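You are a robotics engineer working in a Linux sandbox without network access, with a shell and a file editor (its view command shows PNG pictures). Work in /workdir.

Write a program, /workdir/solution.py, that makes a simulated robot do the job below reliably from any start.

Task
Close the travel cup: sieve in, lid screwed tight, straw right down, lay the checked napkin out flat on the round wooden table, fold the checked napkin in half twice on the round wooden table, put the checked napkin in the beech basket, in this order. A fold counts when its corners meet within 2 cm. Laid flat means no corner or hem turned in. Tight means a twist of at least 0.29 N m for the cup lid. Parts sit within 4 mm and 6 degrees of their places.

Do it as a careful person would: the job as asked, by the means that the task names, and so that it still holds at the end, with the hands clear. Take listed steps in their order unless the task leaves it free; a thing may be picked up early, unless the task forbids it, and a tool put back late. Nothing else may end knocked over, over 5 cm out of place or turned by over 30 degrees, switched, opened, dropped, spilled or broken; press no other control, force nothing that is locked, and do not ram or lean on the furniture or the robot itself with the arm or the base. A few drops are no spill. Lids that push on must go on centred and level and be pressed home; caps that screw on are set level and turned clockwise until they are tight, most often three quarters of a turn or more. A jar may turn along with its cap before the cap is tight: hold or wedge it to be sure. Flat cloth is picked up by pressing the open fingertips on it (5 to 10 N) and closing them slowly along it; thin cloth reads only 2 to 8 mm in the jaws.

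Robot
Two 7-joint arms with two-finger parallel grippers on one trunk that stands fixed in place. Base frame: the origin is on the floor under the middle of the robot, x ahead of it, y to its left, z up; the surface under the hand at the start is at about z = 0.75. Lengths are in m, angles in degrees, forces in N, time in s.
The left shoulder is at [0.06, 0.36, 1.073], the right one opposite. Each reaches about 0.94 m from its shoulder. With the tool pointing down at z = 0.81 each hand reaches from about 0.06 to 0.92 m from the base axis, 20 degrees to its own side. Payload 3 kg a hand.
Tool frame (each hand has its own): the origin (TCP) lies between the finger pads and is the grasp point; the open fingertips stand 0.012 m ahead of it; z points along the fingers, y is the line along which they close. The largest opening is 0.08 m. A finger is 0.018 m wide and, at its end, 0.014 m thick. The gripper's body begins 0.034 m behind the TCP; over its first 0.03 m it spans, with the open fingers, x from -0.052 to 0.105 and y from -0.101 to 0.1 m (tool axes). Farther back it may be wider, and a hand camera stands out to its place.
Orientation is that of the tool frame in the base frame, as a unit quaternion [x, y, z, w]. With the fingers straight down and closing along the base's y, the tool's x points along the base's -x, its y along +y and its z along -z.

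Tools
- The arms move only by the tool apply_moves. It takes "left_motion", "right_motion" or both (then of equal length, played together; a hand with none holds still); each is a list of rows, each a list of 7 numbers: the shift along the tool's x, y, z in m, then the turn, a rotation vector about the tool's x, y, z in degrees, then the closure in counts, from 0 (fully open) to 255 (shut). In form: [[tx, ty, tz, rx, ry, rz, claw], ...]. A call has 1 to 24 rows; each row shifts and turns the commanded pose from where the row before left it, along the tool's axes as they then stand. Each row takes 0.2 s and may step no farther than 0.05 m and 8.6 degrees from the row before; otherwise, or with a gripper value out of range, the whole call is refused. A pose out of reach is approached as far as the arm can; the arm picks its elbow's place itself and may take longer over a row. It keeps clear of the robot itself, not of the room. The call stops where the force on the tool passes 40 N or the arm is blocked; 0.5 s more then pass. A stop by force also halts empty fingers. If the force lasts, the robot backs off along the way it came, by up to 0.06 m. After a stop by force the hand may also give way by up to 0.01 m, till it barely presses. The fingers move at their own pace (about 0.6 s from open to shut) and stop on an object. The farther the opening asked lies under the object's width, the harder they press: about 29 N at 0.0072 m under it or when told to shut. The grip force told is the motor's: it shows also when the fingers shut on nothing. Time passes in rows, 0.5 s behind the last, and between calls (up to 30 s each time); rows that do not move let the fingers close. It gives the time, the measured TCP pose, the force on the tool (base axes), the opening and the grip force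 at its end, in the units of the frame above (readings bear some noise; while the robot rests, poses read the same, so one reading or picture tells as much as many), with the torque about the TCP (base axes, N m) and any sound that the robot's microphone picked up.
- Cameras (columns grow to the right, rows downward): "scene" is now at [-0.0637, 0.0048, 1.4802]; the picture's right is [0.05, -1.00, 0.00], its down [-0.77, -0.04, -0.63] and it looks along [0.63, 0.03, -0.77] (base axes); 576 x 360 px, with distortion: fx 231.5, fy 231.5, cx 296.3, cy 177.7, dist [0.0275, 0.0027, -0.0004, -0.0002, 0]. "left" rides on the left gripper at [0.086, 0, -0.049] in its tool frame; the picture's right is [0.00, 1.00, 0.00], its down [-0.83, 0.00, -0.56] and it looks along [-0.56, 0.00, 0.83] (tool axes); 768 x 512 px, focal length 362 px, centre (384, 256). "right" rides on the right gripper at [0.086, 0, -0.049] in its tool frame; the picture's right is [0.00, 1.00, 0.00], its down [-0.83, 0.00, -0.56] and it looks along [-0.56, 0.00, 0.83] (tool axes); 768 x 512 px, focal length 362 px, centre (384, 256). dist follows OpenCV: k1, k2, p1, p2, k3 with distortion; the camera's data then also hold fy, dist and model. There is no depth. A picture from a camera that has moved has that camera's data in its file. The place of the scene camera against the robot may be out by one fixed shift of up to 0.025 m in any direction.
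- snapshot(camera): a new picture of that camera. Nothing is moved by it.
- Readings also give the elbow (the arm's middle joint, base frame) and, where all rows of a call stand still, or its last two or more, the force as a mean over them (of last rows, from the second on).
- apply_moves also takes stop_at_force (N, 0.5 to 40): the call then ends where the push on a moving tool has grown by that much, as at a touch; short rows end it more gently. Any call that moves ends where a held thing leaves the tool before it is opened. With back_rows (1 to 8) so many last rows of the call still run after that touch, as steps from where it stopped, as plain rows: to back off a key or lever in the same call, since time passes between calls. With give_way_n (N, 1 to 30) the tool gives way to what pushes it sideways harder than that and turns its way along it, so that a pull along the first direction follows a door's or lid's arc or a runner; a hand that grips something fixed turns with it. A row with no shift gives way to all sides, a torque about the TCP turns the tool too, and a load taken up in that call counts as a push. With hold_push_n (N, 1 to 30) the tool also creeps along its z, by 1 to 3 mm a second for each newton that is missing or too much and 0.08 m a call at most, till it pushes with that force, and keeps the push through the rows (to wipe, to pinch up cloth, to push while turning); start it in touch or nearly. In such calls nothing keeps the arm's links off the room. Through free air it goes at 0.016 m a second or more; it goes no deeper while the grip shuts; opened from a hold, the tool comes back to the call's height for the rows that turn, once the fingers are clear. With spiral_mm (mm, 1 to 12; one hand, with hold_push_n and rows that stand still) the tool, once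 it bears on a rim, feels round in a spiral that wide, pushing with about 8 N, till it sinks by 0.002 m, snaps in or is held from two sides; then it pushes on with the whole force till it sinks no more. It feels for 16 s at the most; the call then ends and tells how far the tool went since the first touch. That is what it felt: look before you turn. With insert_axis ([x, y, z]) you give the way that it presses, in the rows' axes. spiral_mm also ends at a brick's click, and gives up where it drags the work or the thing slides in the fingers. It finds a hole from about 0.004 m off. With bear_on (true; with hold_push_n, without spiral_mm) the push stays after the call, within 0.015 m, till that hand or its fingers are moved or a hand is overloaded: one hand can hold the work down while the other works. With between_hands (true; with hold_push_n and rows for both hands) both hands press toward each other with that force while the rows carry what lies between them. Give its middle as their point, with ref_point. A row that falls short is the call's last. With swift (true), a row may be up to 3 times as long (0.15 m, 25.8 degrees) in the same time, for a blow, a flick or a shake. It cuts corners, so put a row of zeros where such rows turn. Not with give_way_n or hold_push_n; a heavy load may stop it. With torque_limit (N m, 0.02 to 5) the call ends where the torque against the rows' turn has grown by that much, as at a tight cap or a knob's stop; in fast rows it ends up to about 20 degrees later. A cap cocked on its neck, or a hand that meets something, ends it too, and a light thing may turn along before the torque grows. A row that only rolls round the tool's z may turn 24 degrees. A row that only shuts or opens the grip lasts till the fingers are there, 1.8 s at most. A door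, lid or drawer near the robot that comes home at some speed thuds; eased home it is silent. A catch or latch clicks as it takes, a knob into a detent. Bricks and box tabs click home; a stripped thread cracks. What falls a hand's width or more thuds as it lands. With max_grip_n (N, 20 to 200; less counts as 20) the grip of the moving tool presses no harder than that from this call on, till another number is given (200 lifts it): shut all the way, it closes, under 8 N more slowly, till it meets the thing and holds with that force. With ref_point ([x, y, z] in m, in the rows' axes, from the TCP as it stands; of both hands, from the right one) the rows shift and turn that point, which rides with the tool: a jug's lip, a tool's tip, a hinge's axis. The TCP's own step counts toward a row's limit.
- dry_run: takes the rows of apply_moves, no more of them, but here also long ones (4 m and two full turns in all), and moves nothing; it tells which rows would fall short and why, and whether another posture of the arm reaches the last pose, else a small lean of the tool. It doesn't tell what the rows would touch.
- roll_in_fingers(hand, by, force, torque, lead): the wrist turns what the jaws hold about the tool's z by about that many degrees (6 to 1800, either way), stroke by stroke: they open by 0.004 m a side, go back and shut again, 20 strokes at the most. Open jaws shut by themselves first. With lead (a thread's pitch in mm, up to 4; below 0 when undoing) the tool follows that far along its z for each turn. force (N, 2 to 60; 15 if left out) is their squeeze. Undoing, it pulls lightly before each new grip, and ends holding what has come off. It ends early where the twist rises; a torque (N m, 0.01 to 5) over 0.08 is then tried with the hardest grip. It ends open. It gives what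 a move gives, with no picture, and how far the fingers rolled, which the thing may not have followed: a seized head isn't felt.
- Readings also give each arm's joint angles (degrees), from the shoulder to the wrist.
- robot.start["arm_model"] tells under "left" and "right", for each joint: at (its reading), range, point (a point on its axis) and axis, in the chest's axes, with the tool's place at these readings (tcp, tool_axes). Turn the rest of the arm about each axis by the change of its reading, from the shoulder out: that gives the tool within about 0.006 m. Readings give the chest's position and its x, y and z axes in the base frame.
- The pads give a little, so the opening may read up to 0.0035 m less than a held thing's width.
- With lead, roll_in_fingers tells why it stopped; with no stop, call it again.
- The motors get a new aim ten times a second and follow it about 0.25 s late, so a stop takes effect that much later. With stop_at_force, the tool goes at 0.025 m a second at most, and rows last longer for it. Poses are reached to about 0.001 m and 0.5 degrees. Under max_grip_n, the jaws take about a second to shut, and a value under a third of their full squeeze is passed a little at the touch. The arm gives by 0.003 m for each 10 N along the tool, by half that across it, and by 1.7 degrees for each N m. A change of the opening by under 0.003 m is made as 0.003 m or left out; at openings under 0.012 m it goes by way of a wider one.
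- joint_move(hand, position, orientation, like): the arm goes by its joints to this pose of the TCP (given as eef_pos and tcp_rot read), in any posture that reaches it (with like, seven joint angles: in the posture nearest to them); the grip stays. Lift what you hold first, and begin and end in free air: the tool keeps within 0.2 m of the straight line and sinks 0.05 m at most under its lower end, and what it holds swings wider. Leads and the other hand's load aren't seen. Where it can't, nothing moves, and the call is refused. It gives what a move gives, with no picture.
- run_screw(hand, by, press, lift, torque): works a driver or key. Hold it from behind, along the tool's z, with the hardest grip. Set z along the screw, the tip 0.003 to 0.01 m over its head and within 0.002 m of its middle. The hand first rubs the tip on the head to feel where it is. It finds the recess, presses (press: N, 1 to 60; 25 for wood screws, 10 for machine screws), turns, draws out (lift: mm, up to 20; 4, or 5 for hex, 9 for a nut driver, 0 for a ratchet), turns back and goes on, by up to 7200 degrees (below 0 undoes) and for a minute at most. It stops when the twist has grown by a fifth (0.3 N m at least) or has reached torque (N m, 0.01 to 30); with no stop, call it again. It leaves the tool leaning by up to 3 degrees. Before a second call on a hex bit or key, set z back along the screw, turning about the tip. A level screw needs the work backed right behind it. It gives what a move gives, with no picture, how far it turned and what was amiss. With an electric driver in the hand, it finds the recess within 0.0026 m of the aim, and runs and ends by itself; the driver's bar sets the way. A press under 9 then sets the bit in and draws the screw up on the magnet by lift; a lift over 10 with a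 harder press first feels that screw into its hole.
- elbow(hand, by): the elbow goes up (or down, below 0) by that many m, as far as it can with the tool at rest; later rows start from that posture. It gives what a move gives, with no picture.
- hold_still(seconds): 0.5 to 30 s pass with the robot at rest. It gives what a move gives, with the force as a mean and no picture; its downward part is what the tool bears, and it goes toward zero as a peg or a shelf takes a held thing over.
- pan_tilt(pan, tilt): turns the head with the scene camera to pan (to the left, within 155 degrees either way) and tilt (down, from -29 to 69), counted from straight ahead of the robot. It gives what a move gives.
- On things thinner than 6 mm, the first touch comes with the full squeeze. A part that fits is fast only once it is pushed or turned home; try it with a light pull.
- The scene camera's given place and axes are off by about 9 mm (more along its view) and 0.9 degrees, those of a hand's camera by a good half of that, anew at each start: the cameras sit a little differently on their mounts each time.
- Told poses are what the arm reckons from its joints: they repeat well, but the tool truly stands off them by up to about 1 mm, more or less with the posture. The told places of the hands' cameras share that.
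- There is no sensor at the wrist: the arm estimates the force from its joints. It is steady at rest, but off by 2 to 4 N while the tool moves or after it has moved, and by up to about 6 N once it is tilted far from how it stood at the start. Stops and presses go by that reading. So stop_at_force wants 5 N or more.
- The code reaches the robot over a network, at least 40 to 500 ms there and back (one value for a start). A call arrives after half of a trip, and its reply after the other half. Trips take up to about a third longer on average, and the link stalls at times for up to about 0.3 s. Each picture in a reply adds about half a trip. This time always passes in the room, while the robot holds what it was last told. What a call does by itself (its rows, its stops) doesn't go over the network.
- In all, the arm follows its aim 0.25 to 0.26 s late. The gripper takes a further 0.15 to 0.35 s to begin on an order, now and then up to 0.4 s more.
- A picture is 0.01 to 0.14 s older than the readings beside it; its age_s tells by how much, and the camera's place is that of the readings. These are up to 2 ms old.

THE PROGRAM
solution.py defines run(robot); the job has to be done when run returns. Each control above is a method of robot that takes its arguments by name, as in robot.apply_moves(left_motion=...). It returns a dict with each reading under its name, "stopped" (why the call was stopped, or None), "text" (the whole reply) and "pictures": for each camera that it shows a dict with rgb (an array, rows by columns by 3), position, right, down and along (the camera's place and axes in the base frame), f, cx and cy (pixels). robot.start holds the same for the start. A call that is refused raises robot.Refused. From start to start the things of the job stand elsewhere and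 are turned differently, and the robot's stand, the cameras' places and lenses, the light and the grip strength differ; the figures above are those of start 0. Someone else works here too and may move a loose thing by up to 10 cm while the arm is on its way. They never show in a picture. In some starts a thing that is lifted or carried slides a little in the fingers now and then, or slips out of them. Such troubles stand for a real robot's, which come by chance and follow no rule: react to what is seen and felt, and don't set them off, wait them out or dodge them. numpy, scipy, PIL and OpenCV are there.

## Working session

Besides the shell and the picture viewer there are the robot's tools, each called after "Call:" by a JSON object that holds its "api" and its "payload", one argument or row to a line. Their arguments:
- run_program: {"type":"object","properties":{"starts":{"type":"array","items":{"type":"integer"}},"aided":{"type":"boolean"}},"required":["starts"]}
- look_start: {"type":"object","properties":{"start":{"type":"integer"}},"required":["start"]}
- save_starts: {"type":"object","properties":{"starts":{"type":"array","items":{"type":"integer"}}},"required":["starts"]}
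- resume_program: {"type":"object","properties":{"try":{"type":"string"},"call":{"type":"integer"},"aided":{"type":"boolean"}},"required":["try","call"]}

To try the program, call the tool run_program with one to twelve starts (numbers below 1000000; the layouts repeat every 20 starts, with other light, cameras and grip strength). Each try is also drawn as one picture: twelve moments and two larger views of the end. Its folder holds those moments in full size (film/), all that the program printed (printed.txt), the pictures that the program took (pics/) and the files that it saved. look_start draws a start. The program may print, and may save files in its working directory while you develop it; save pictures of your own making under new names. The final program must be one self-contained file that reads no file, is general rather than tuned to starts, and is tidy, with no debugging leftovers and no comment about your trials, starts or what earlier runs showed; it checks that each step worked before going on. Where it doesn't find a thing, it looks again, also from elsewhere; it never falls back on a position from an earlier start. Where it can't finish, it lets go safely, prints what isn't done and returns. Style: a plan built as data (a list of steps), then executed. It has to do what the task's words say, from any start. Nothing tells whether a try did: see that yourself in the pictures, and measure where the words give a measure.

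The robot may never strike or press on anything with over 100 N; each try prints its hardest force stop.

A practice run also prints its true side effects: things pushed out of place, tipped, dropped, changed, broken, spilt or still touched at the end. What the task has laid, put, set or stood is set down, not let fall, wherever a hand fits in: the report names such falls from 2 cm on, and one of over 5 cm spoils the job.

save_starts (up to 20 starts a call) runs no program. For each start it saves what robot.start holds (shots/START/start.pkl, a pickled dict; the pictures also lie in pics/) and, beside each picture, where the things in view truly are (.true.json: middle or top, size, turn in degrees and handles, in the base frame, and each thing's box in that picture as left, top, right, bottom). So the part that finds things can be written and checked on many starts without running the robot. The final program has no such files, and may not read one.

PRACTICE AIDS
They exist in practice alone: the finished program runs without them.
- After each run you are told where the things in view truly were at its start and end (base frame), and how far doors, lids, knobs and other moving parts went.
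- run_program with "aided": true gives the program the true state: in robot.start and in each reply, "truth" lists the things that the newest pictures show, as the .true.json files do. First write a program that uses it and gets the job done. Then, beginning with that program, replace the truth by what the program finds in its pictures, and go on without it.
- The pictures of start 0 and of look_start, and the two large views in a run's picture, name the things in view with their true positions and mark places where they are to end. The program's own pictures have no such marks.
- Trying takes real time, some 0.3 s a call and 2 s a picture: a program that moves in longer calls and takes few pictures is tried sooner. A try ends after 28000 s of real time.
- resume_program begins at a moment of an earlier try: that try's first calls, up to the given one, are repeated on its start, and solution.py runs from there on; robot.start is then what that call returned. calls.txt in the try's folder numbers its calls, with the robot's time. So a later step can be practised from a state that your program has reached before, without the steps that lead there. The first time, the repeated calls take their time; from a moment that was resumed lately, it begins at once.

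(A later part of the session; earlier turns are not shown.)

```bash
cd /workdir; cat src/f_scene.py src/y_plan.py src/z_practice.py src/c_things.py
```

```text
# ---------------------------------------------------------------- the scene

class Scene:
    """What the robot knows of the things on the table, and how it gets about between them and looks at them."""

    def __init__(self, arms):
        self.arms = arms
        self.mounts = {hand: np.zeros(6) for hand in HANDS}
        self.poses = {}
        self.in_cup = ["cup"]
        self.napkin_place = None

    def place(self, name):
        return self.poses[name][:3].copy()

    def view(self, hand):
        picture = self.arms.robot.snapshot(camera=hand)["pictures"][hand]
        return View(picture, self.mounts[hand], self.arms.bodies(hand)[-4:])

    def view_from(self, hand, waypoint):
        self.travel(hand, within_reach(hand, waypoint), dict(rows=2))
        return self.view(hand)

    def bodies(self):
        """The rigid things as convex bodies."""
        solids = {"cup": circles((0.031, 0.02), (0.028, -CUP_HEIGHT), count=18),
                  "sieve": circles((0.027, 0.0), (0.027, -SIEVE_HEIGHT), count=18),
                  "lid": circles((0.008, LID_HEIGHT - LID_SKIRT), (0.031, 0.0), (0.031, -LID_SKIRT), count=18),
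                  "straw": circles((0.004, 0.0), (0.004, -STRAW_LENGTH), count=4),
                  "block": circles((0.018, 0.0), (0.018, -0.04), count=8),
                  "tray": SHAPES["tray"].points * [1.01, 1.01, 1],
                  "basket": SHAPES["basket"].points * [1.015, 1.015, 1]}
        return {name: placed(solid, self.poses[name]) for name, solid in solids.items() if name in self.poses}

    def obstacles(self, *but):
        """Points spread over the rigid things, leaving out those named."""
        points = [np.array([[0.0, 0.0, -1.0]])]
        for name, body in self.bodies().items():
            if name in TURNS and name not in but:
                rim = body[body[:, 2] > body[:, 2].max() - 0.001]
                points.append(hull(rim, rim[:, :2], 80)[0])
            elif name not in but:
                ring = len(body) // (3 if name == "lid" else 2)
                levels = int(np.ptp(body[:, 2]) / 0.012) + 2
                top, bottom = body[-2 * ring:-ring], body[-ring:]
                points += [body, *np.linspace(top, bottom, levels), *np.linspace(top, top.mean(0), 3)]
        return np.vstack(points)

    def outside(self, name, points):
        """How far the points lie outside the rim of the tray or the basket, seen from above; below zero inside it."""
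        pose, half = self.poses[name], SHAPES[name].points[:, :2].max(0)
        beyond = np.abs((points - pose[:3]) @ np.stack([unit(pose[5]), unit(pose[5] + 90)], 1)) - half + 0.01
        return box_distance(beyond) - 0.01

    def free(self, points, overhang=0.0):
        """How far the points of the table's top lie from the tray, the basket and the table's edge."""
        edge = TABLE_RADIUS - 0.012 + overhang - length((points - self.place("table"))[..., :2])
        return np.min([edge, self.outside("tray", points), self.outside("basket", points)], 0)

    def travel(self, hand, waypoint, *then, **options):
        """Take an empty hand to a waypoint: up as far as the things in the way ask, across, and down."""
        arms = self.arms
        other = arms.bodies(HANDS[hand == "left"]).reshape(-1, 3)
        points, start = np.vstack([self.obstacles(), other]), arms.aim[hand]
        goal = arms.waypoint(arms.advanced(hand, start, waypoint))
        for height in (0.84, 0.90, 0.98, 1.05):
            way = [dict(z=max(start[2], height)), dict(goal, z=max(goal["to"][2], height))]
            across = [aim for aim in arms.paths({hand: way}, 0.02, 5)[hand] if aim[2] > min(way[0]["z"], way[1]["z"]) - 1e-6]
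            if min(clearance(points, arms.waypoint(aim)) for aim in across) > 0.02:
                break
        arms.go(hand, *way, goal, *then, **options)

    def first_glance(self):
        """Rough places of the cup and the napkin from the head's camera."""
        for attempt, pan in enumerate((None, 0, -30, 30)):
            if attempt:
                self.arms.move({hand: [dict(PARK[hand], to=(0.4, 0.5 * SIDE[hand], 1.15))] for hand in HANDS})
                self.arms.state = self.arms.robot.pan_tilt(pan=pan, tilt=50)
            view = View(self.arms.robot.snapshot(camera="scene")["pictures"]["scene"])
            cup, napkin = blob(view, teal, 0.06, TABLE + 0.06), blob(view, green, 0.05, TABLE + 0.015)
            if cup is not None and napkin is not None:
                return cup, napkin
        raise Failed("the cup or the napkin is not to be seen")

    def calibrated_views(self, hand, sights):
        """Look from all these places and learn from the pictures how the hand's camera sits."""
        self.mounts[hand] = np.zeros(6)
        views = [self.view_from(hand, dict(sight, jaws=OPEN)) for sight in sights]
        pads = self.arms.place(hand) + PAD_PLACES @ self.arms.axes(hand).T
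        self.mounts[hand], features = calibrate(views[::-1], pads)
        if features < 100:
            raise Failed(f"the {hand} camera finds too little to go by")
        return [View(view.picture, self.mounts[hand], view.fingers) for view in views]

    def survey(self):
        cup, napkin = self.first_glance()
        cup, napkin, between = at(cup, TABLE + 0.05), at(napkin, TABLE), at(0.7 * cup + 0.3 * napkin, TABLE + 0.04)
        self.napkin_place, self.poses = napkin, {}
        self.travel("left", PARK["left"])
        views = self.calibrated_views("right", [
            looking_at(between, 0.32, 120), looking_at(cup, 0.31, 190, -15), looking_at(between, 0.36, 200, 20),
            looking_at(cup, 0.32, 270), looking_at(between, 0.33, 345, -10), looking_at(napkin, 0.36, 300),
            looking_at(napkin + (0.05, -0.08, 0), 0.42, 180, 24)])
        self.travel("right", PARK["right"])
        self.calibrated_views("left", [
            looking_at(cup, 0.33, 170, 0), looking_at(cup, 0.31, 125, -25), looking_at(cup, 0.32, 90, -10),
            looking_at(cup, 0.38, 55, -15), looking_at(cup + (0, 0.06, 0), 0.33, 10, -5)])
        self.travel("left", PARK["left"])
        for name in STANDING:
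            found = find(views, name, *((napkin, 0.5) if name in ("basket", "table") else (cup, 0.2)))
            if found.support.max() >= 0.55:
                self.note(name, found.pose)

    def is_known(self):
        return all(name in self.poses for name in STANDING)

    def note(self, name, pose):
        """Record where a thing is, and with it whatever it holds or is held by."""
        self.poses[name] = pose
        if name in self.in_cup:
            for part in self.in_cup:
                self.poses[part][:2] = pose[:2]
        elif name == "straw":
            self.poses["block"] = np.r_[at(pose, TRAY_FLOOR + 0.04), 0, 0, 0]

    def refind(self, views, name, reach=0.12, needed=0.55):
        """Bring a thing's pose up to date; returns whether the views show it."""
        found = find(views, name, self.place(name), reach, self.place(name)[2])
        if found.support.min() >= needed:
            self.note(name, found.pose)
        return found.support.min() >= needed

    def watch(self, view, name):
        """Look for a thing anew if the view shows its place and it no longer stands there."""
        pose, shape = self.poses[name], SHAPES[name]
        if view.shows(view.pixels(placed(shape.points, pose))).mean() > 0.6:
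            if fit([view], shape, pose, [0.001, 0.001, 0, 0, 0, 0.3], (3, 2)).support[0] < 0.4:
                self.refind([view], name, needed=0.8)


# ---------------------------------------------------------------- the plan

# A step that `spoils` may undo the one before it when it fails; the plan then goes back as far as is needed.
Step = namedtuple("Step", "name do check let_go tries spoils", defaults=(False,))


def make_plan(scene, cup, napkin):
    return [
        Step("find the things", scene.survey, scene.is_known, lambda: None, 3),
        Step("put the sieve in", partial(cup.seat, "sieve"), partial(cup.is_seated, "sieve"), cup.let_go, 6),
        Step("set the lid on", partial(cup.seat, "lid"), partial(cup.is_seated, "lid"), cup.let_go, 6),
        Step("screw the lid tight", cup.screw_lid, cup.is_lid_tight, cup.let_go, 5),
        Step("put the straw right down", cup.insert_straw, cup.is_straw_down, cup.let_go, 6),
        Step("lay the napkin out flat", napkin.flatten, napkin.is_flat, napkin.let_go, 6),
        Step("fold the napkin once", napkin.fold_once, napkin.is_folded_once, napkin.let_go, 3, True),
        Step("fold the napkin twice", napkin.fold_twice, napkin.is_folded_twice, napkin.let_go, 3, True),
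        Step("put the napkin in the basket", napkin.stow, napkin.is_stowed, napkin.let_go, 3),
    ]


def execute(plan, troubles):
    """Work through the plan; returns the names of the steps that are not done."""
    def still_holds(step):
        with suppress(*troubles):
            return step.check()

    failures, index = Counter(), 0
    while index < len(plan):
        step = plan[index]
        try:
            step.do()
            if not step.check():
                raise Failed("it does not look right")
            index += 1
        except troubles as trouble:
            print(f"Could not {step.name}: {trouble}")
            with suppress(*troubles):
                step.let_go()
            failures[step.name] += 1
            if failures[step.name] == step.tries:
                break
            while plan[index].spoils and not still_holds(plan[index - 1]):
                index -= 1
    return [step.name for step in plan[index:]]


def run(robot):
    arms = Arms(robot)
    scene = Scene(arms)
    undone = execute(make_plan(scene, CupWork(arms, scene), NapkinWork(arms, scene)), (Failed, robot.Refused))
    print("Not done: " + "; ".join(undone) if undone else "The job is done.")

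# ================= practice only =================
import json, pickle, sys, traceback, builtins, time, os
IDS={0.5548: 0, 0.4359: 1, 0.5278: 2, 0.5493: 3, 0.6294: 4, 0.6533: 5, 0.5137: 6, 0.5022: 7, 0.591: 8, 0.509: 9, 0.5123: 10, 0.4705: 11, 0.6115: 12, 0.5555: 13, 0.5399: 14, 0.5135: 15, 0.5473: 16, 0.5563: 17, 0.5921: 18, 0.606: 19}
SHIFT={**dict.fromkeys((0,2,3,6,8,14,16),(0,0)),1:(.05,.1),7:(.05,.1),4:(0,.05),11:(0,.05),5:(.05,-.05),**dict.fromkeys((9,12,13,17,18,19),(.05,.05)),10:(-.1,.1),15:(.1,0)}
def log(*a):
    with open('log.txt','a') as f: builtins.print(*a,file=f)
def say(*a): log('SAY',*a)
def mm(v): return str(np.round(np.array(v,float)*1000).astype(int).tolist()).replace(' ','')
def spread(T): return int(round(1000*max(np.linalg.norm(a-c) for a in T for c in T)))
class Spy:
    def __init__(s,robot,sid,calls=0):
        s.r=robot; s.start=robot.start; s.Refused=robot.Refused; s.n=calls; s.O=np.r_[SHIFT[sid],0]; s.things={}; s.last=robot.start; s.T=None; s.cup=True
    def where(s):
        return '<'.join([f.name for f in traceback.extract_stack()[::-1] if f.name not in('where','call','snapshot','feel','follow','press','move','go','each','view','view_from','<dictcomp>','carry','do','check','execute','<listcomp>','<lambda>','run','practise','<module>')][:3])
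    def snapshot(s,camera):
        r=s.r.snapshot(camera=camera); s.n+=1; w=s.where()
        for x in r.get('truth',[]): s.things[x['name'].split()[-1]]=x
        x=next((x for x in r.get('truth',[]) if x['name']=='checked napkin'),None)
        if x: s.T=np.array(x['own_corners'])-s.O
        cupwork=[f"{k}{mm(np.array(y['centre'])-s.O)}"+(f"t{y['tilt']}" if y['tilt'] else '') for y in r.get('truth',[]) if (k:=y['name'].split()[-1]) in('cup','sieve','lid','straw')] if s.cup else []
        log(f'#{s.n} PIC {camera} {w}',*(cupwork if s.cup else (mm(s.T),x['lies_open'],x['top_z']) if x else ()))
        with open('snaps.jsonl','a') as f: f.write(json.dumps(dict(cam=camera,tag=w,call=s.n,truth=r.get('truth',[]),t=s.last['time'],pos=list(map(float,r['pictures'][camera]['position'])),**{k:s.last[k] for k in s.last if k.endswith(('eef_pos','tcp_rot','width'))}),default=lambda a:np.array(a).tolist())+'\n')
        return r
    def __getattr__(s,name):
        def call(**k):
            L=s.last=getattr(s.r,name)(**k); s.n+=1
            out=[f"{h[0]}{mm(L[h+'_eef_pos']-s.O)} F{np.round(L[h+'_force']).astype(int).tolist()} T{L[h+'_ft_torque'][2]} w{L[h+'_width']} g{L[h+'_grasp_force']:.0f} q{np.round(L[h+'_joint angles']).astype(int).tolist()}".replace(', ',',') for h in HANDS if h+'_motion' in k or k.get('hand')==h]
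            extra=[l[:200] for l in L['text'].split('\n') if not l.startswith(('left_','right_','left joints','right joints','time','chest','head','truth','stop'))]
            log(f"#{s.n} t{L['time']:.0f} {s.where()}",*out,(L['stopped'] or '').split('; the commanded')[0][:160],*extra)
            return L
        return call
def report(spy,name):
    T=spy.T; x=spy.things.get('napkin')
    if T is None: return
    if 'flat' in name: say('FLAT',x['lies_open'],mm(T.mean(0)[:2]))
    if 'once' in name or 'first' in name: say('F1',mm([(T[3]-T[0])[:2],(T[2]-T[1])[:2]]))
    if 'twice' in name or 'second' in name or 'basket' in name: say('IN' if 'basket' in name else 'F2',spread(T),mm(T-T[3])[1:-9],x['top_z'],mm(T[3][:2]))
def practise(robot,tweak=None,resume=None,lenient=True,skip=()):
    """tweak(plan,spy,arms,scene,cup,napkin,sid) -> plan; resume: state file"""
    global print
    st=pickle.load(open(resume,'rb')) if resume else None
    sid=st['sid'] if st else IDS.get(robot.start['left_eef_pos'][0],0)
    spy=Spy(robot,sid,st['n'] if st else 0); arms=Arms(spy); scene=Scene(arms); napkin=NapkinWork(arms,scene); cup=CupWork(arms,scene); print=say
    if st:
        arms.aim=st['aim']; scene.__dict__.update(st['scene']); napkin.__dict__.update(st['napkin']); cup.__dict__.update(st['cup'])
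    plan=[s for s in make_plan(scene,cup,napkin) if not any(k in s.name for k in skip)]
    if tweak: plan=tweak(plan,spy,arms,scene,cup,napkin,sid)
    keep=lambda o:{k:v for k,v in o.__dict__.items() if k not in('arms','scene','seen') and not k.isupper() and not callable(v)}
    def wrapped(step):
        cloth='napkin' in step.name; key=next((k for k in('sieve','tight','lid','straw','flat','once','twice','first','second','even','basket') if k in step.name),step.name.split()[0])
        def do():
            pickle.dump(dict(sid=sid,n=spy.n,aim=arms.aim,scene=keep(scene),napkin=keep(napkin),cup=keep(cup)),open(f"state_{key}_{spy.n}.pkl",'wb')); log('STEP',step.name,spy.n); spy.cup=not cloth
            try: step.do()
            except Failed: log(traceback.format_exc(-4)); raise
        def check():
            ok=step.check(); report(spy,step.name)
            if key=='tight': say('twist',round(cup.twist,2))
            if not ok and cloth and lenient: say('CHECK SAYS NO')
            return ok or (cloth and lenient)
        return step._replace(do=do,check=check,tries=(1 if cloth else 3) if lenient else step.tries)
    hems=Napkin.hems
    def spied(self,*a):
        h=hems(self,*a); log('HEMS',mm([x.short for x in h]),round(float(self.top_corner(*a)[1]),2)); return h
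    Napkin.hems=spied
    say(sid)
    for part in ([[s for s in plan if ('napkin' in s.name)==c] for c in(False,True)] if lenient else [plan]):
        try: say('undone',len(execute([wrapped(s) for s in part],(Failed,robot.Refused))),'t',round(spy.last['time'])); cup.park_left()
        except Exception as e: log(traceback.format_exc()); say('CRASH',repr(e)[:100])

# ---------------------------------------------------------------- the rigid things

TRAY_FLOOR = TABLE + 0.004
TABLE_RADIUS = 0.505
CUP_HEIGHT, SIEVE_HEIGHT, LID_SKIRT, LID_HEIGHT, STRAW_LENGTH = 0.120, 0.039, 0.030, 0.040, 0.190

# The pose of a thing is that of the middle of its rim or top.
SHAPES = {
    "cup": Shape(circles((0.0237, 0.0)), dark),
    "sieve": Shape(circles((0.0193, 0.0)), dark),
    "lid": Shape(circles((0.0305, 0.0), (0.0305, -LID_SKIRT)), yellow, 0.02),
    "straw": Shape(circles((0.0027, 0.0), count=24), dark, 0.03, 0.0004, 60),
    "straw shaft": Shape(circles((0.004, 0.0), (0.004, -0.05), count=24), orange),
    "straw tip": Shape(circles((0.004, 0.0), (0.004, 0.025), count=24), orange),
    "tray": Shape(np.vstack([rectangle(0.202, 0.182, 0.01), rectangle(0.198, 0.178, 0.01) - 0.011 * UP]),
                  grey, 0.03, 0.002),
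    "basket": Shape(np.vstack([rectangle(0.232, 0.232, 0.02), rectangle(0.227, 0.227, 0.02) - 0.038 * UP]),
                    pale, 0.015, 0.002),
    "table": Shape(circles((TABLE_RADIUS, 0.0), count=240), light, 0.02, 0.004, 900),
}
STANDING = {"cup": TRAY_FLOOR + CUP_HEIGHT, "sieve": TRAY_FLOOR + SIEVE_HEIGHT, "lid": TRAY_FLOOR + LID_SKIRT,
            "straw": TRAY_FLOOR + STRAW_LENGTH, "tray": TABLE + 0.011, "basket": TABLE + 0.038, "table": TABLE}
TURNS = {"tray": range(-90, 90, 3), "basket": range(-45, 45, 3)}


def straw_end(views, places, inward):
    """Which of these places is an end of the straw, if it runs from there in the given directions."""
    votes = 0
    for view, run in itertools.product(views, np.r_[-0.022:-0.005:0.004, 0.002:0.03:0.005, 0.03:0.14:0.015]):
        pixels = view.pixels(places + run * inward)
        votes = votes + np.sign(run) * view.shows(pixels) * np.clip(view.read(orange, pixels), 0, 0.1)
    return places[np.unravel_index(votes.argmax(), votes.shape)]


def find(views, name, near, reach, z=None):
    """The fit of a thing that stands upright within `reach` of a place, with its top at z."""
    shape, centre = SHAPES[name], at(near, STANDING[name] if z is None else z)
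    if name == "straw":
        centre, reach = straw_end(views, grid(centre, reach, 0.002), -UP), 0.016
    pose = match(views, shape, centre, reach, TURNS.get(name, (0,)))
    reaches = (3, 2) if name == "straw" else (8, 4, 2)
    return fit(views, shape, pose, [0.005, 0.005, 0, 0, 0, 3 * (name in TURNS)], reaches)


def trace(views, name, place, tilt=0.0):
    """The fit of a thing that should be close to a place; its size in the pictures tells its distance."""
    return fit(views, SHAPES[name], np.r_[place, 0, 0, 0], [0.003, 0.003, 0.004, tilt, tilt, 0], (16, 8, 4, 2))


def blob(view, colour, level, z):
    """Where the biggest patch of a colour lies within the arms' reach, if there is one."""
    ground = grid(at((0.6, 0.0), z), 0.7, 0.005)
    pixels = view.pixels(ground)
    patch = view.shows(pixels) & (view.read(colour, pixels) > level) & (length(ground[..., :2]) < 1.0)
    labels, count = ndimage.label(ndimage.binary_dilation(patch, iterations=3))
    sizes = ndimage.sum(patch, labels, range(1, count + 1))
    return ground[patch & (labels == 1 + sizes.argmax())].mean(0) if count and sizes.max() > 20 else None
```

```bash
cd /workdir; cat src/g_cup.py
```

```text
# ---------------------------------------------------------------- the cup's steps

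# How far under its top a part is gripped, the opening before and the width after, the force, and the azimuth liked.
Grip = namedtuple("Grip", "depth opening width force azimuth")
GRIPS = {"sieve": Grip(-0.003, 0.07, 0.045, 20, 320), "lid": Grip(0.005, OPEN, 0.060, 200, 335),
         "straw": Grip(0.019, 0.04, 0.0074, 20, 270)}
SEATED = {"sieve": TRAY_FLOOR + 0.135, "lid": TRAY_FLOOR + 0.142, "straw": TRAY_FLOOR + 0.194}
CUP_WIDTH, CUP_WAIST, THREAD_PITCH = 0.052, TRAY_FLOOR + 0.064, 0.004
TIGHT = 0.5  # N m; what the task asks and the readings' error on top


class CupWork:
    """Puts the cup together with the right hand; the left one holds it against the turning and watches the straw."""

    def __init__(self, arms, scene):
        self.arms, self.scene = arms, scene
        self.held, self.taken_from, self.side, self.twist = None, None, None, 0.0
        self.cup_shift = np.zeros(3)

    # -- picking up

    def room(self, name, grasp):
        """How near the hand comes to the other things on its way down to a grasp."""
        obstacles = self.scene.obstacles(name, *(["block"] if name == "straw" else []))
        return min(clearance(obstacles, dict(grasp, to=grasp["to"] + z * UP)) for z in np.arange(0, 0.2, 0.025))

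    def grasp(self, name):
        """The waypoint for gripping a part that keeps the hand clearest of the other things.

        The hand leans only about the line along which it closes, so that the part stays upright.
        """
        grip, grasps = GRIPS[name], []
        place = self.scene.place(name) - grip.depth * UP
        for lean, azimuth in itertools.product((0, -12, 12), range(105, 380, 5)):
            pose = reaching("right", place + 0.05 * UP, azimuth, unit(azimuth), 0.004, lean * unit(azimuth))
            if length(pose["lean"]) < 30 and spare_reach("right", pose) >= 0.004:
                grasps.append(dict(pose, to=place, jaws=grip.opening))
        if not grasps:
            raise Failed(f"the {name} is out of reach")
        return max(grasps, key=lambda grasp: min(self.room(name, grasp), 0.008) - 2e-4 * length(grasp["lean"])
                   - 1e-5 * abs(grasp["azimuth"] - grip.azimuth))

    def search(self, name):
        """Look for a part from farther off and from other sides."""
        for distance, azimuth, lean in ((0.30, 190, 0), (0.34, 280, 0), (0.45, 160, 20)):
            view = self.scene.view_from("right", looking_at(self.scene.place(name), distance, azimuth, lean))
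            if self.scene.refind([view], name, 0.16):
                return
        raise Failed(f"the {name} is not to be seen standing")

    def hover(self, name):
        """Bring the open right hand over a thing and see just where it stands."""
        scene = self.scene
        for _ in range(4):
            before = scene.place(name)
            over = dict(to=before, azimuth=335, lean=LEVEL, jaws=OPEN) if name in scene.in_cup else self.grasp(name)
            view = scene.view_from("right", dict(over, z=max(0.96, before[2] + 0.04)))
            if not scene.refind([view], name):
                self.search(name)
            elif length(scene.place(name) - before) < 0.012:
                for other in {"sieve", "lid", scene.in_cup[-1]} - {name, *scene.in_cup[:-1]}:
                    scene.refind([view], other, needed=0.85)
                return
        raise Failed(f"the {name} does not stay in one place")

    def expect(self, name):
        """Make sure that a part still stands where it was last seen."""
        view, place = self.scene.view("right"), self.scene.place(name)
        if name == "straw" and not view.shows(view.pixels(place)):
            found = trace([view], "straw shaft", place)
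        else:
            found = find([view], name, place, 0.01, place[2])
        if found.support[0] < (0.33 if name == "lid" else 0.5) or length((found.pose[:3] - place)[:2]) > 0.006:
            raise Failed(f"the {name} has moved")

    def holds(self, name):
        return abs(self.arms.width("right") - GRIPS[name].width) < 0.003

    def pick(self, name):
        arms = self.arms
        self.hover(name)
        if self.room(name, self.grasp(name)) < 0.002 and name != "straw":
            self.make_room()
            self.hover(name)
        grasp = self.grasp(name)
        self.scene.travel("right", dict(grasp, z=self.scene.place(name)[2] + 0.025), dict(rows=2))
        self.expect(name)
        arms.go("right", grasp, dict(rows=2), stop_at_force=7)
        self.expect(name)
        arms.go("right", dict(jaws=0), max_grip_n=GRIPS[name].force)
        if not self.holds(name):
            raise Failed(f"the {name} does not sit right in the jaws")
        self.held, self.taken_from = name, grasp
        self.carry(dict(by=0.045 * UP), step=0.015)

    def carry(self, *way, **options):
        self.arms.go("right", *way, dict(rows=2), **options)
        if not self.holds(self.held):
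            raise Failed(f"the {self.held} has slipped out")

    def lower(self, z, force=7):
        """Lower the right hand gently toward a height; returns whether it touched on the way."""
        stop = self.arms.feel({"right": [dict(z=z)]}, step=0.01, stop_at_force=force)
        if not self.holds(self.held):
            raise Failed(f"the {self.held} has slipped out")
        return bool(stop)

    def release(self):
        self.arms.go("right", dict(jaws=GRIPS[self.held].opening))
        self.held = None
        self.arms.go("right", dict(z=max(0.97, self.arms.aim["right"][2] + 0.06)), dict(rows=2))

    # -- the sieve and the lid

    def seat(self, name):
        """Set a part on top of the cup."""
        arms, scene, base = self.arms, self.scene, self.scene.in_cup[-1]
        self.pick(name)
        aside = -0.06 * unit(self.taken_from["azimuth"])
        height, touches = 1.0, 0
        for _ in range(8):
            self.carry(dict(z=height), dict(to=at(scene.place(base) + aside, height)))
            view = scene.view("right")
            part, support = trace([view], name, arms.place("right") + GRIPS[name].depth * UP, 1.5)
            if support[0] < 0.5 or not scene.refind([view], base, 0.15):
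                height = 1.1 if height < 1.05 else 1.02
                continue
            if length(part[3:5]) > 3.5:
                self.carry(dict(lean=arms.aim["right"][4:6] + (part[4], -part[3])))
                continue
            hang = arms.place("right") - part[:3] + 0.0012 * (touches > 0) * unit(120 * touches)
            seat, height, touches = at(scene.place(base), SEATED[name]) + hang, 1.0, touches + 1
            self.carry(dict(to=seat + 0.06 * UP), dict(to=seat + 0.036 * UP))
            if self.lower(seat[2] - 0.012) and arms.place("right")[2] < seat[2] + 0.007:
                scene.poses[name][:3] = seat - hang
                return self.release()
        raise Failed(f"the {name} does not go onto the cup")

    def is_seated(self, name):
        scene = self.scene
        if not scene.refind([view := scene.view("right")], name):
            return False
        found = trace([view], name, scene.place(name), 1.5)
        if length(found.pose[3:5]) > 5 or length((found.pose[:3] - scene.place("cup"))[:2]) > 0.008:
            return False
        scene.in_cup.append(name)
        return True

    def from_side(self, back, z):
        """The waypoint of the left hand, lying level and facing the cup, that far back from it."""
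        return dict(to=at(self.scene.place("cup") - back * unit(self.side), z), azimuth=self.side,
                    lean=90 * unit(self.side))

    def side_door(self):
        """The waypoint by which the left hand gets into and out of lying level."""
        return dict(to=at(self.scene.place("cup") + (-0.14, 0.26, 0), 1.0), azimuth=60, lean=85 * unit(60), jaws=OPEN)

    def hold_cup(self, z):
        """Take the cup from the side with the left hand, while the right one watches it from above."""
        arms, top = self.arms, self.scene.in_cup[-1]
        self.hover(top)
        obstacles, entering, room = self.scene.obstacles("tray", *self.scene.in_cup), self.side is None, {}
        for self.side in (-10, -25, -40, -55):
            room[self.side] = min(0.01, *(clearance(obstacles, self.from_side(back, z)) for back in (0, 0.04, 0.08)))
        self.side = max(room, key=room.get)
        arms.go("right", dict(to=at(self.scene.place(top), 0.96), azimuth=self.side + 360))
        arms.go("left", *[self.side_door()] * entering, self.from_side(0.15, 0.9))
        for back, options in ((0.11, {}), (0.06, {}), (0.0, dict(stop_at_force=7))):
            self.expect(top)
            arms.go("left", self.from_side(back, z), **options)
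        self.expect(top)
        arms.go("left", dict(jaws=0), max_grip_n=200)
        if abs(arms.width("left") - CUP_WIDTH) > 0.004:
            raise Failed("the cup does not sit right in the jaws")
        self.scene.refind([self.scene.view("right")], top, 0.02)

    def shift_cup(self, shift):
        """Move the held cup to that far from its own place."""
        way, self.cup_shift = shift - self.cup_shift, shift
        self.arms.go("left", dict(by=0.003 * UP), dict(by=way), dict(by=-0.003 * UP), dict(rows=2), step=0.008)
        self.scene.note("cup", self.scene.poses["cup"] + np.r_[way, 0, 0, 0])

    def make_room(self):
        """Move the cup on the tray, for a while, a little farther from the other things."""
        scene = self.scene
        self.hold_cup(CUP_WAIST + 0.012)
        shifts, others = circles((0.01, 0), (0.02, 0), (0.027, 0), (0.033, 0)), scene.obstacles("tray", *scene.in_cup)
        spots = scene.place("cup") - self.cup_shift + shifts
        gaps = length((others - spots[:, None])[..., :2]).min(1)
        self.shift_cup(shifts[np.argmax(gaps - 10 * np.maximum(scene.outside("tray", spots) + 0.034, 0))])
        self.leave_cup()
        self.park_left()

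    def leave_cup(self):
        """Open the left hand and draw it back to where it sees the lid's spout."""
        if self.side is not None and self.arms.place("left")[2] < 0.88:
            self.arms.go("left", dict(jaws=OPEN))
            self.arms.go("left", dict(by=-0.08 * unit(self.side)), step=0.012)
            self.arms.go("left", dict(by=-0.06 * unit(self.side), z=0.935))

    def park_left(self):
        if self.side is not None:
            self.arms.go("left", dict(self.side_door(), z=1.02), PARK["left"])
            self.side = None

    def tighten(self):
        """Turn on by small steps and take the twist from both hands at rest; returns whether it is enough."""
        for _ in range(7):
            self.arms.feel({"right": [dict(turn=-0.7), dict(rows=3)]})
            self.twist = abs(self.arms.state["right_ft_torque"][2] - self.arms.state["left_ft_torque"][2]) / 2
            if self.twist >= TIGHT:
                return True
        return False

    def screw_lid(self):
        arms, stroke, self.twist = self.arms, 60, 0.0
        self.hold_cup(CUP_WAIST)
        place, drop = self.scene.place("lid") - GRIPS["lid"].depth * UP, THREAD_PITCH * stroke / 360 * UP
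        for turned in range(10):
            arms.go("right", dict(azimuth=self.side + 390, lean=LEVEL, jaws=OPEN))
            arms.go("right", dict(to=place - min(turned, 4) * drop))
            arms.go("right", dict(jaws=0), max_grip_n=200)
            stop = arms.feel({"right": [dict(turn=-stroke, by=-drop)]}, turn=3, torque_limit=0.4)
            tight = stop and self.tighten()
            arms.go("right", dict(jaws=OPEN))
            if tight:
                break
        arms.go("right", dict(z=0.98))
        if self.cup_shift.any():
            self.shift_cup(np.zeros(3))
        self.leave_cup()
        self.scene.poses["lid"][2] = SEATED["lid"] - 0.003

    def is_lid_tight(self):
        return self.twist >= TIGHT and self.scene.refind([self.scene.view("right")], "lid")

    # -- the straw

    def straw_tip(self, near):
        """Where the held straw's tip is, if both cameras show it; each is set right by how it sees the lid."""
        scene, views = self.scene, {hand: self.scene.view(hand) for hand in HANDS}
        before = scene.place("lid")
        if not scene.refind([views["right"]], "lid"):
            raise Failed("the cup is not to be seen")
        if length(scene.place("lid") - before) > 0.012:
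            return None
        for view in views.values():
            view.position = view.position + scene.place("lid") - trace([view], "lid", scene.place("lid")).pose[:3]
        views["left"].shades[orange] = views["left"].shade(standout)  # from the side, a glint can take its colour away
        places = np.vstack([grid(near + z * UP, 0.03, 0.0015) for z in np.arange(-0.014, 0.009, 0.002)])
        tip = straw_end(views.values(), places, normed(self.arms.place("right") - places))
        found = fit(views.values(), SHAPES["straw tip"], np.r_[tip, 0, 0, 0], [0.003, 0.003, 0.003, 1, 1, 0])
        return found.pose[:3] if found.support.min() >= 0.5 else None

    def aim_straw(self, hang, gap):
        """Bring the straw upright with its tip that far over the spout; returns the way from the tip to the hand."""
        arms, tip = self.arms, None
        for looks in range(8):
            spout = self.scene.place("lid") + (LID_HEIGHT - LID_SKIRT) * UP
            if tip is None:
                arms.move({"left": [self.from_side(0.14 + 0.015 * (looks % 2), 0.935 - 0.015 * (looks % 3)), dict(rows=2)],
                           "right": [dict(to=spout + gap * UP + hang), dict(rows=2)]})
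            tip = self.straw_tip(arms.place("right") - hang)
            if tip is None:
                continue
            hang, miss = arms.place("right") - tip, at(self.scene.place("lid"), spout[2] + gap) - tip
            if length(hang[:2]) > 0.007:
                self.carry(dict(lean=arms.aim["right"][4:6] + np.degrees(hang[:2] / hang[2]), by=miss - at(hang)))
                hang = length(hang) * UP
            elif length(miss[:2]) > 0.0007 + 0.00015 * looks:
                self.carry(dict(by=miss))
            else:
                return hang
        raise Failed("the straw cannot be brought over the spout")

    def insert_straw(self):
        arms, scene, gap = self.arms, self.scene, 0.024
        self.pick("straw")
        hang, away = (STRAW_LENGTH - GRIPS["straw"].depth) * UP, at(scene.place("straw") - scene.place("lid"))
        spout = scene.place("lid")[2] + LID_HEIGHT - LID_SKIRT
        self.carry(dict(to=at(scene.place("lid") + 0.07 * normed(away), spout + gap) + hang), step=0.025)
        for _ in range(4):
            hang = self.aim_straw(hang, gap)
            bottom = SEATED["straw"] - STRAW_LENGTH + hang[2]
            if not self.lower(spout - 0.012 + hang[2], 5):
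                self.expect("lid")
                if self.lower(bottom - 0.012, 8) and arms.place("right")[2] < bottom + 0.006:
                    scene.poses["straw"][:3] = at(scene.place("lid"), SEATED["straw"])
                    return self.release()
            self.carry(dict(z=spout + gap + hang[2]), step=0.015)
        raise Failed("the straw does not go down")

    def is_straw_down(self):
        found = find([self.scene.view("right")], "straw", self.scene.place("lid"), 0.03, SEATED["straw"])
        if found.support[0] < 0.6 or length((found.pose[:3] - self.scene.place("lid"))[:2]) > 0.005:
            return False
        self.scene.in_cup.append("straw")
        self.park_left()
        return True

    def let_go(self):
        """Put a held part back where it came from and clear the hands."""
        arms, high = self.arms, 1.1 if self.held == "straw" else 1.0
        if self.held and self.holds(self.held):
            home = dict(self.taken_from, jaws=0)
            arms.go("right", dict(z=high), dict(home, to=at(home["to"], high)), dict(home, by=0.05 * UP))
            arms.feel({"right": [dict(home, by=-0.003 * UP)]}, stop_at_force=7)
        self.held = None
        arms.feel({"right": [dict(jaws=OPEN), dict(rows=3), dict(z=max(arms.aim["right"][2], 0.98))]})
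        self.leave_cup()
```

```bash
cd /workdir; sed -n 1,340p src/h_cloth.py
```

```text
# ---------------------------------------------------------------- the napkin's steps

TOUCH = TABLE + 0.016
HELD = TABLE + 0.028
HALF = NAPKIN / 2
BASKET_FLOOR = TABLE + 0.005
CRAMPED = 0.37  # nearer than this to its shoulder, a hand presses unsteadily


def square_outline(long, wide):
    corners = rectangle(long, wide, 0.001)
    return np.vstack([corners[::8], hull(corners, corners[:, :2], 40)[0]])


def best_choice(cost, bounds):
    return differential_evolution(cost, bounds, popsize=8, maxiter=40, tol=0, atol=3e-5, polish=False, seed=0).x


def side_by_side(middle, z, azimuth, half, pitch=0.0, splay=0.0, **more):
    """Waypoints for both hands, abreast of each other and with their cameras outward.

    `pitch` leans the fingers forward; `splay` leans the wrists apart, the right one 3 degrees less than the left.
    """
    forward, left = unit(azimuth), unit(azimuth + 90)
    leans = {"left": -splay * left, "right": max(splay - 3, 0) * left}
    return {hand: dict(to=at(middle + SIDE[hand] * half * left, z), azimuth=azimuth + 90 * SIDE[hand],
                       lean=pitch * forward + leans[hand], **more) for hand in HANDS}


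def by_hand(*stages):
    """Turn stages that give each hand a waypoint into a list of waypoints for each hand."""
    return {hand: [stage[hand] for stage in stages] for hand in stages[0]}


class NapkinWork:
    """Flattens, folds and stows the napkin.

    The work is done in a lane: the free square of the table that lies nearest to the robot.
    """

    CORNER_INSET, CORNER_SPAN = 0.013, 0.04
    PINCH_INSET, PINCH_SPAN, PINCH_PUSH, PINCH_TRIES = 0.011, 0.06, 12, 4
    END_INSET, END_SPAN, END_PUSH, END_TILT = 0.015, 0.078, 22, 0.7
    SHORT_FLAP, LONG_FLAP, CARRY, LAY_INSET = 0.048, 0.068, 0.055, 0.017
    STROKE_PUSH, DRAW_PUSH, DRAW_TILT = 14, 12, 0.8
    OVERHANG, EDGE_LEAN, EDGE_GAP = 0.044, 50, 0.012

    def __init__(self, arms, scene):
        self.arms, self.scene = arms, scene
        self.centre, self.azimuth, self.seen, self.white = None, 0.0, None, {}
        self.fold_azimuth, self.loose_corner, self.floor, self.elbow = 0.0, None, TABLE, ELBOW_UP

    # -- looking

    def lane(self, along, across=0.0, z=TABLE):
        return at(self.centre + along * unit(self.azimuth) + across * unit(self.azimuth + 90), z)

    def choose_lane(self):
        square, near = square_outline(NAPKIN, NAPKIN), self.scene.napkin_place

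        def cost(choice):
            gap = self.scene.free(placed(square, np.r_[choice[:2], 0, 0, 0, choice[2]])).min()
            return -min(gap, 0.012) + 0.02 * length(choice[:2]) + 1e-4 * abs(choice[2])

        choice = best_choice(cost, [(near[0] - 0.15, near[0] + 0.15), (near[1] - 0.2, near[1] + 0.2), (-20, 20)])
        self.centre, self.azimuth = at(choice, TABLE), choice[2]

    def napkin_in(self, view, height=0.001, near=None):
        others, colour = (self.scene.bodies().values(), pale) if self.floor == TABLE else ((), unwooden)
        return Napkin(view, self.scene.napkin_place if near is None else near, others, self.floor + height, colour)

    def look(self, target=None, distance=0.42, height=0.001):
        """Look down on the whole napkin with the right hand, from elsewhere if the first view misses some of it."""
        target = self.lane(0) if target is None else at(target, TABLE)
        self.keep_left_clear()
        self.set_elbow(ELBOW_UP)
        self.seen = None
        for farther in (0.0, 0.05, 0.12):
            sight = looking_at(target, distance + farther, self.azimuth + 180, 24, 10)
            view = self.scene.view_from("right", dict(sight, jaws=OPEN))
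            for name in ("tray", "basket", "lid"):
                self.scene.watch(view, name)
            try:
                self.seen = self.napkin_in(view, height)
            except Failed:
                continue
            target = self.scene.napkin_place = self.seen.middle
            if self.seen.whole:
                break
        if self.seen is None:
            raise Failed("the napkin is not to be seen")
        return self.seen

    def keep_left_clear(self):
        rest = self.lane(-0.15, 0.41, 1.0)
        if self.arms.place("left")[1] < rest[1] - 0.02:
            self.scene.travel("left", dict(to=rest, azimuth=90, lean=LEVEL, jaws=OPEN))

    def set_elbow(self, elbow):
        if elbow != self.elbow:
            self.scene.travel("right", dict(to=(0.47, -0.46, 1.0), azimuth=270, lean=LEVEL, jaws=OPEN))
            self.arms.swing("right", elbow)
            self.elbow = elbow

    # -- handling

    def land(self, spots, push=8):
        """Set the fingertips down on their spots."""
        for hand, spot in spots.items():
            self.scene.travel(hand, dict(spot, z=TABLE + 0.085))
        self.arms.move({hand: [dict(z=spot["to"][2] + 0.02), dict(z=spot["to"][2], rows=2)]
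                        for hand, spot in spots.items()})
        self.arms.press({hand: [dict(rows=4)] for hand in spots}, push)

    def slide(self, spot, azimuth, jaws, *way):
        """Draw the cloth over the table under the right hand's fingertips."""
        self.land({"right": dict(to=at(spot, TOUCH), azimuth=azimuth, lean=LEVEL, jaws=jaws)})
        self.arms.press({"right": [*way, dict(rows=1)]}, 8.5, step=0.012, turn=4)
        self.arms.go("right", dict(z=TABLE + 0.07))

    def take_up(self, spots, closing, push):
        """Land, close the jaws along the cloth and lift it a little; `closing` gives a hand's next waypoints.

        Jaws that stick on a ridge of cloth ease off and close again. Where a hand gets no hold, the cloth is spread out.
        """
        arms = self.arms
        self.land(spots)
        for _ in range(4):
            if not arms.feel({hand: closing(hand) for hand in spots}, hold_push_n=push, max_grip_n=20):
                break
        arms.each(spots, dict(z=HELD, lean=LEVEL), dict(rows=2), max_grip_n=200)
        for hand in list(spots) * 2:
            if 0.008 < arms.width(hand) < 0.02:
                arms.go(hand, dict(z=TOUCH + 0.003, rows=2), dict(jaws=arms.width(hand) + 0.006), dict(jaws=0),
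                        dict(z=HELD, rows=2), dict(rows=2))
        if not self.holds_cloth(spots):
            self.spread(spots)
            raise Failed("the fingers get no hold on the cloth")

    def spread(self, spots):
        """Put the gathered cloth down and open the jaws along it, back to the spots where they landed."""
        arms = self.arms
        arms.move({hand: [dict(z=spot["to"][2] + 0.003, lean=spot["lean"], rows=2)] for hand, spot in spots.items()})
        arms.press({hand: [dict(rows=3), dict(to=spot["to"][:2], jaws=spot["jaws"], rows=10), dict(rows=2)]
                    for hand, spot in spots.items()}, 8)
        arms.each(spots, dict(z=TABLE + 0.07))

    def holds_cloth(self, hands=HANDS):
        return all(0.0008 < self.arms.width(hand) < 0.012 for hand in hands)

    def check_grip(self, hands=HANDS):
        if not self.holds_cloth(hands):
            raise Failed("the cloth has slipped out of the jaws")

    def scoop(self, hems, inward, span, push=12, tilt=2, z=TOUCH):
        """Take hems: one finger pins the cloth while the other comes from the bare table and gathers it."""
        def closing(hand):
            left = max(self.arms.width(hand) - 0.013, 0)
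            gather = dict(jaws=0.013 if left else 0, by=left / 2 * inward, rows=1 + int(left / 0.0045))
            return [gather, dict(jaws=0, by=0.004 * inward * (self.arms.width(hand) > 0.005)), dict(rows=2)]

        spots = {}
        for hand, hem in hems.items():
            spot = reaching(hand, at(hem + (span / 2 - 0.003) * inward, z), heading(inward) + 90 * SIDE[hand],
                            np.cross(inward, UP), 0.004)
            spots[hand] = dict(spot, lean=spot["lean"] + tilt * inward, jaws=span)
        self.take_up(spots, closing, push)

    def draw_top(self, hem):
        """Pin the lower layers at a hem with one finger and draw the top layer up to it with the other."""
        way, obstacles = min(hem.short - 0.004, 0.04), self.scene.obstacles()
        place = at(hem.place - (hem.short + 0.019) / 2 * hem.outward, TOUCH + 0.001)
        spots = [reaching("right", place, heading(hem.outward) + turn, np.cross(hem.outward, UP), 0.004)
                 for turn in (-90, 90)]
        spots = [dict(spot, lean=spot["lean"] - self.DRAW_TILT * hem.outward, jaws=hem.short + 0.014) for spot in spots]
        spot = max(spots, key=lambda spot: min(clearance(obstacles, spot), 0.006)
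                   - 1e-5 * abs(wrap(spot["azimuth"] - MID_AZIMUTH["right"])))
        if clearance(obstacles, spot) > 0.003:
            self.land({"right": spot}, self.DRAW_PUSH)
            draw = dict(jaws=spot["jaws"] - way, by=way / 2 * hem.outward, rows=1 + int(way / 0.003))
            self.arms.feel({"right": [draw, dict(rows=2)]}, hold_push_n=self.DRAW_PUSH, max_grip_n=20)
            self.arms.go("right", dict(by=0.05 * UP))

    def even_out(self, hems):
        """Draw the top layer out wherever it ends short; `hems` looks how the layers meet."""
        for _ in range(3):
            hem = max(hems(), key=lambda hem: hem.short)
            if hem.short < 0.014:
                break
            self.draw_top(hem)

    def between_hands(self):
        """The middle between the hands, the direction square to their line, and half their spacing."""
        left, right = map(self.arms.place, HANDS)
        return (left + right) / 2, heading(left - right) - 90, length(left - right) / 2

    def carrying(self, keys, step, hinged=False):
        """Waypoints for both hands through keys of (middle, height, azimuth, half spacing), leaning as reach asks."""
        keys = np.array([np.r_[middle[:2], rest] for middle, *rest in keys])
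        ways = {hand: [] for hand in HANDS}
        for before, after in zip(keys, keys[1:]):
            count = 1 + int((length((after - before)[:3]) + 0.003 * abs(after - before)[3]) / step)
            for key in np.linspace(before, after, count + 1)[1:]:
                for hand, pose in side_by_side(at(key), *key[2:]).items():
                    ways[hand].append(reaching(hand, pose["to"], pose["azimuth"], unit(key[3]) if hinged else None))
        return ways

    def carry(self, *keys, step=0.025, hinged=False):
        self.arms.move(self.carrying(keys, step, hinged), step=1.5 * step)
        self.check_grip()

    def lift_off(self):
        self.arms.move({hand: [dict(by=0.05 * UP), dict(by=0.09 * UP + 0.04 * unit(self.azimuth + 135 * SIDE[hand]))]
                        for hand in HANDS})

    # -- laying it out flat

    def open_corner(self, napkin, hand, partner=None):
        """The open corner that suits a hand best; with a partner, one that shares a hem with it."""
        corners = [corner for corner in napkin.corners() if corner.doubt < 0.45
                   and (partner is None or (corner.white_hems - partner.white_hems) % 2)]
        if not corners:
            raise Failed("no corner of the napkin lies open")
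        return min(corners, key=lambda corner: length(corner.tip - self.lane(-HALF, SIDE[hand] * HALF)) + corner.doubt / 3)

    def draw_out(self, napkin):
        """Draw a corner out of the heap, to where the left hand can take it."""
        corner, toward = self.open_corner(napkin, "left"), unit(self.azimuth + 105)
        spot = corner.tip + 0.028 * unit(corner.inward)
        least = 0.11 if napkin.area < 0.6 * NAPKIN ** 2 else 0.0
        way = next((way for way in np.arange(least, 0.3, 0.005) if spare_reach(
            "left", dict(to=spot + way * toward + 0.01 * UP, azimuth=60, lean=LEVEL)) > 0.012), least)
        if way:
            self.slide(spot, corner.inward - 90, 0.012, dict(by=way * toward))
        return bool(way)

    def take_corner(self, hand, corner):
        inward = corner.inward + 45 * SIDE[hand]
        self.scoop({hand: corner.tip + self.CORNER_INSET * unit(inward - 90 * SIDE[hand])}, unit(inward), self.CORNER_SPAN)

    def drape(self):
        """Lift the held hem till the napkin hangs free, then lay it down from its far hem toward the robot."""
        arms, azimuth, half = self.arms, self.azimuth, HALF - self.CORNER_INSET
        middle, start, now = self.between_hands()
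        top = (self.lane(-0.06), TABLE + 0.37, azimuth)
        self.carry((middle, HELD, start, now), (middle, TABLE + 0.05, start, min(now, half - 0.012)),
                   (self.lane(-0.07), TABLE + 0.17, azimuth, half - 0.012), (*top, half - 0.012), step=0.03)
        arms.feel(self.carrying([(*top, half - 0.012), (*top, half + 0.002)], 0.025), stop_at_force=5)
        half, far = self.between_hands()[2] - 0.002, 0.17
        while spare_reach("left", reaching("left", self.lane(far, half, TABLE + 0.31), 90)) < 0.003:
            far -= 0.005
        curve = [(self.lane(far - back), TABLE + height, azimuth, half) for back, height in (
            (0, 0.335), (0.003, 0.30), (0.135, 0.195), (0.24, 0.095), (0.298, 0.05), (0.313, 0.035))]
        self.carry((*top, half), curve[0], step=0.03)
        arms.each(HANDS, dict(rows=3))
        self.carry(*curve)
        arms.each(HANDS, dict(jaws=0.06, by=-0.025 * unit(azimuth), rows=5), dict(rows=1), dict(z=TABLE + 0.06), step=0.01)
        self.lift_off()

    def flatten(self):
        self.choose_lane()
        napkin = self.look()
        if self.draw_out(napkin):
            napkin = self.look()
        first = self.open_corner(napkin, "left")
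        near = self.open_corner(napkin, "right", first).tip
        self.scene.travel("right", dict(to=self.lane(-0.02, -0.2, 1.0), azimuth=self.azimuth + 230))
        self.take_corner("left", first)
        for _ in range(3):
            view = self.scene.view_from("right", looking_at(at(near, TABLE), 0.30, self.azimuth + 230, 20, 8))
            second = self.open_corner(self.napkin_in(view), "right", first)
            with suppress(Failed):
                self.take_corner("right", second)
                break
        self.check_grip()
        self.drape()
        far_left, far_right = self.look().quad(self.azimuth)[:2]
        far, forward = (far_left + far_right) / 2, unit(self.azimuth)
        pull = self.lane(HALF) - far
        pull += max(0.02 - pull @ forward, 0) * forward
        skew = wrap(heading(far_left - far_right) - 90 - self.azimuth)
        self.slide(far - 0.03 * forward, self.azimuth + 180, OPEN, dict(by=at(pull), turn=-skew, rows=2))

    def is_flat(self):
        napkin = self.look()
        tips = np.array([corner.tip for corner in napkin.corners() if corner.doubt < 0.6]).reshape(-1, 3)
        quad = napkin.quad(self.azimuth)
        sharp = all(length(tips - corner).min(initial=1) < 0.0135 for corner in quad)
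        return sharp and napkin.checks >= 98 and length(quad - np.roll(quad, 1, 0)).min() > NAPKIN - 0.015

    # -- the first fold

    def midline_spots(self, napkin):
        """Where the hands pinch the two ends of the line that halves the napkin."""
        far_left, far_right, near_right, near_left = napkin.quad(self.azimuth)
        left, back = normed(far_left + near_left - far_right - near_right), normed(near_left - far_left)
        self.white = {"far": napkin.has_white_hem(-back), "left": napkin.has_white_hem(left)}
        ends = {}
        for hand, far, near in (("left", far_left, near_left), ("right", far_right, near_right)):
            outward, along = SIDE[hand] * left, normed(near - far)
            end = napkin.edge((far + near) / 2 - 0.04 * outward, outward)
            ends[hand] = end + napkin.seam(end, along, -outward, self.white["far"]) * along
        left = normed(ends["left"] - ends["right"])
        return {hand: dict(to=at(end - self.PINCH_INSET * SIDE[hand] * left, TOUCH + 0.001),
                           azimuth=heading(SIDE[hand] * left), lean=LEVEL, jaws=self.PINCH_SPAN)
                for hand, end in ends.items()}

    def margins(self, stages, obstacles):
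        """The least reach to spare and the least room from the things about that the hands have at these waypoints."""
        poses = [pair for stage in stages for pair in stage.items()]
        return min(spare_reach(*pair) for pair in poses), min(clearance(obstacles, pose) for _, pose in poses)

    def tent_curve(self, along, across, skew):
        """The keys by which the napkin, hanging from its midline, is laid down that far from the usual place."""
        azimuth, hang = self.azimuth + skew, HALF - self.PINCH_SPAN / 2 + 0.012
        end = self.lane(along - hang - 0.01, across)
        sweep = [(hang + 0.04, hang + 0.045), (hang + 0.04, hang + 0.015)]
        slope = [(height + 0.016, height) for height in np.linspace(hang - 0.012, 0.045, 6)]
        return [(end + ahead * unit(azimuth), TABLE + height, azimuth)
                for ahead, height in [*sweep, *slope, (0.01, 0.03), (0, 0.022)]]

    def tent_cost(self, along, across, skew, obstacles):
        curve = self.tent_curve(along, across, skew)
        end, _, azimuth = curve[-1]
        stages = [{hand: dict(reaching(hand, pose["to"], pose["azimuth"], unit(azimuth)), jaws=0)
                   for hand, pose in side_by_side(*key, HALF - self.PINCH_INSET).items()} for key in curve]
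        pitches = np.array([pose["lean"] @ unit(azimuth) for stage in stages for pose in stage.values()])
        strip = placed(square_outline(HALF, NAPKIN), np.r_[end + 0.055 * unit(azimuth), 0, 0, azimuth])
        gap = min(*self.margins(stages, obstacles), self.scene.free(strip, 0.015).min())
        return (-min(gap, 0.008) + 0.01 * (abs(along) + abs(across))
                + 1e-4 * (abs(skew) + 0.5 * pitches.max() - 2 * min(pitches.min() + 8, 0)))

    def draw_within_reach(self):
        """Slide the flat napkin toward the robot as far as the hands need to get at its midline."""
        forward, obstacles, spots = unit(self.azimuth), self.scene.obstacles(), self.midline_spots(self.seen)
        back = max(np.arange(0, 0.1, 0.005), key=lambda back: min(0.003, *self.margins(
            [{hand: dict(spot, to=spot["to"] - back * forward) for hand, spot in spots.items()}], obstacles)) - back / 15)
        if back:
            spot = self.seen.quad(self.azimuth)[2:].mean(0) + 0.03 * forward
```

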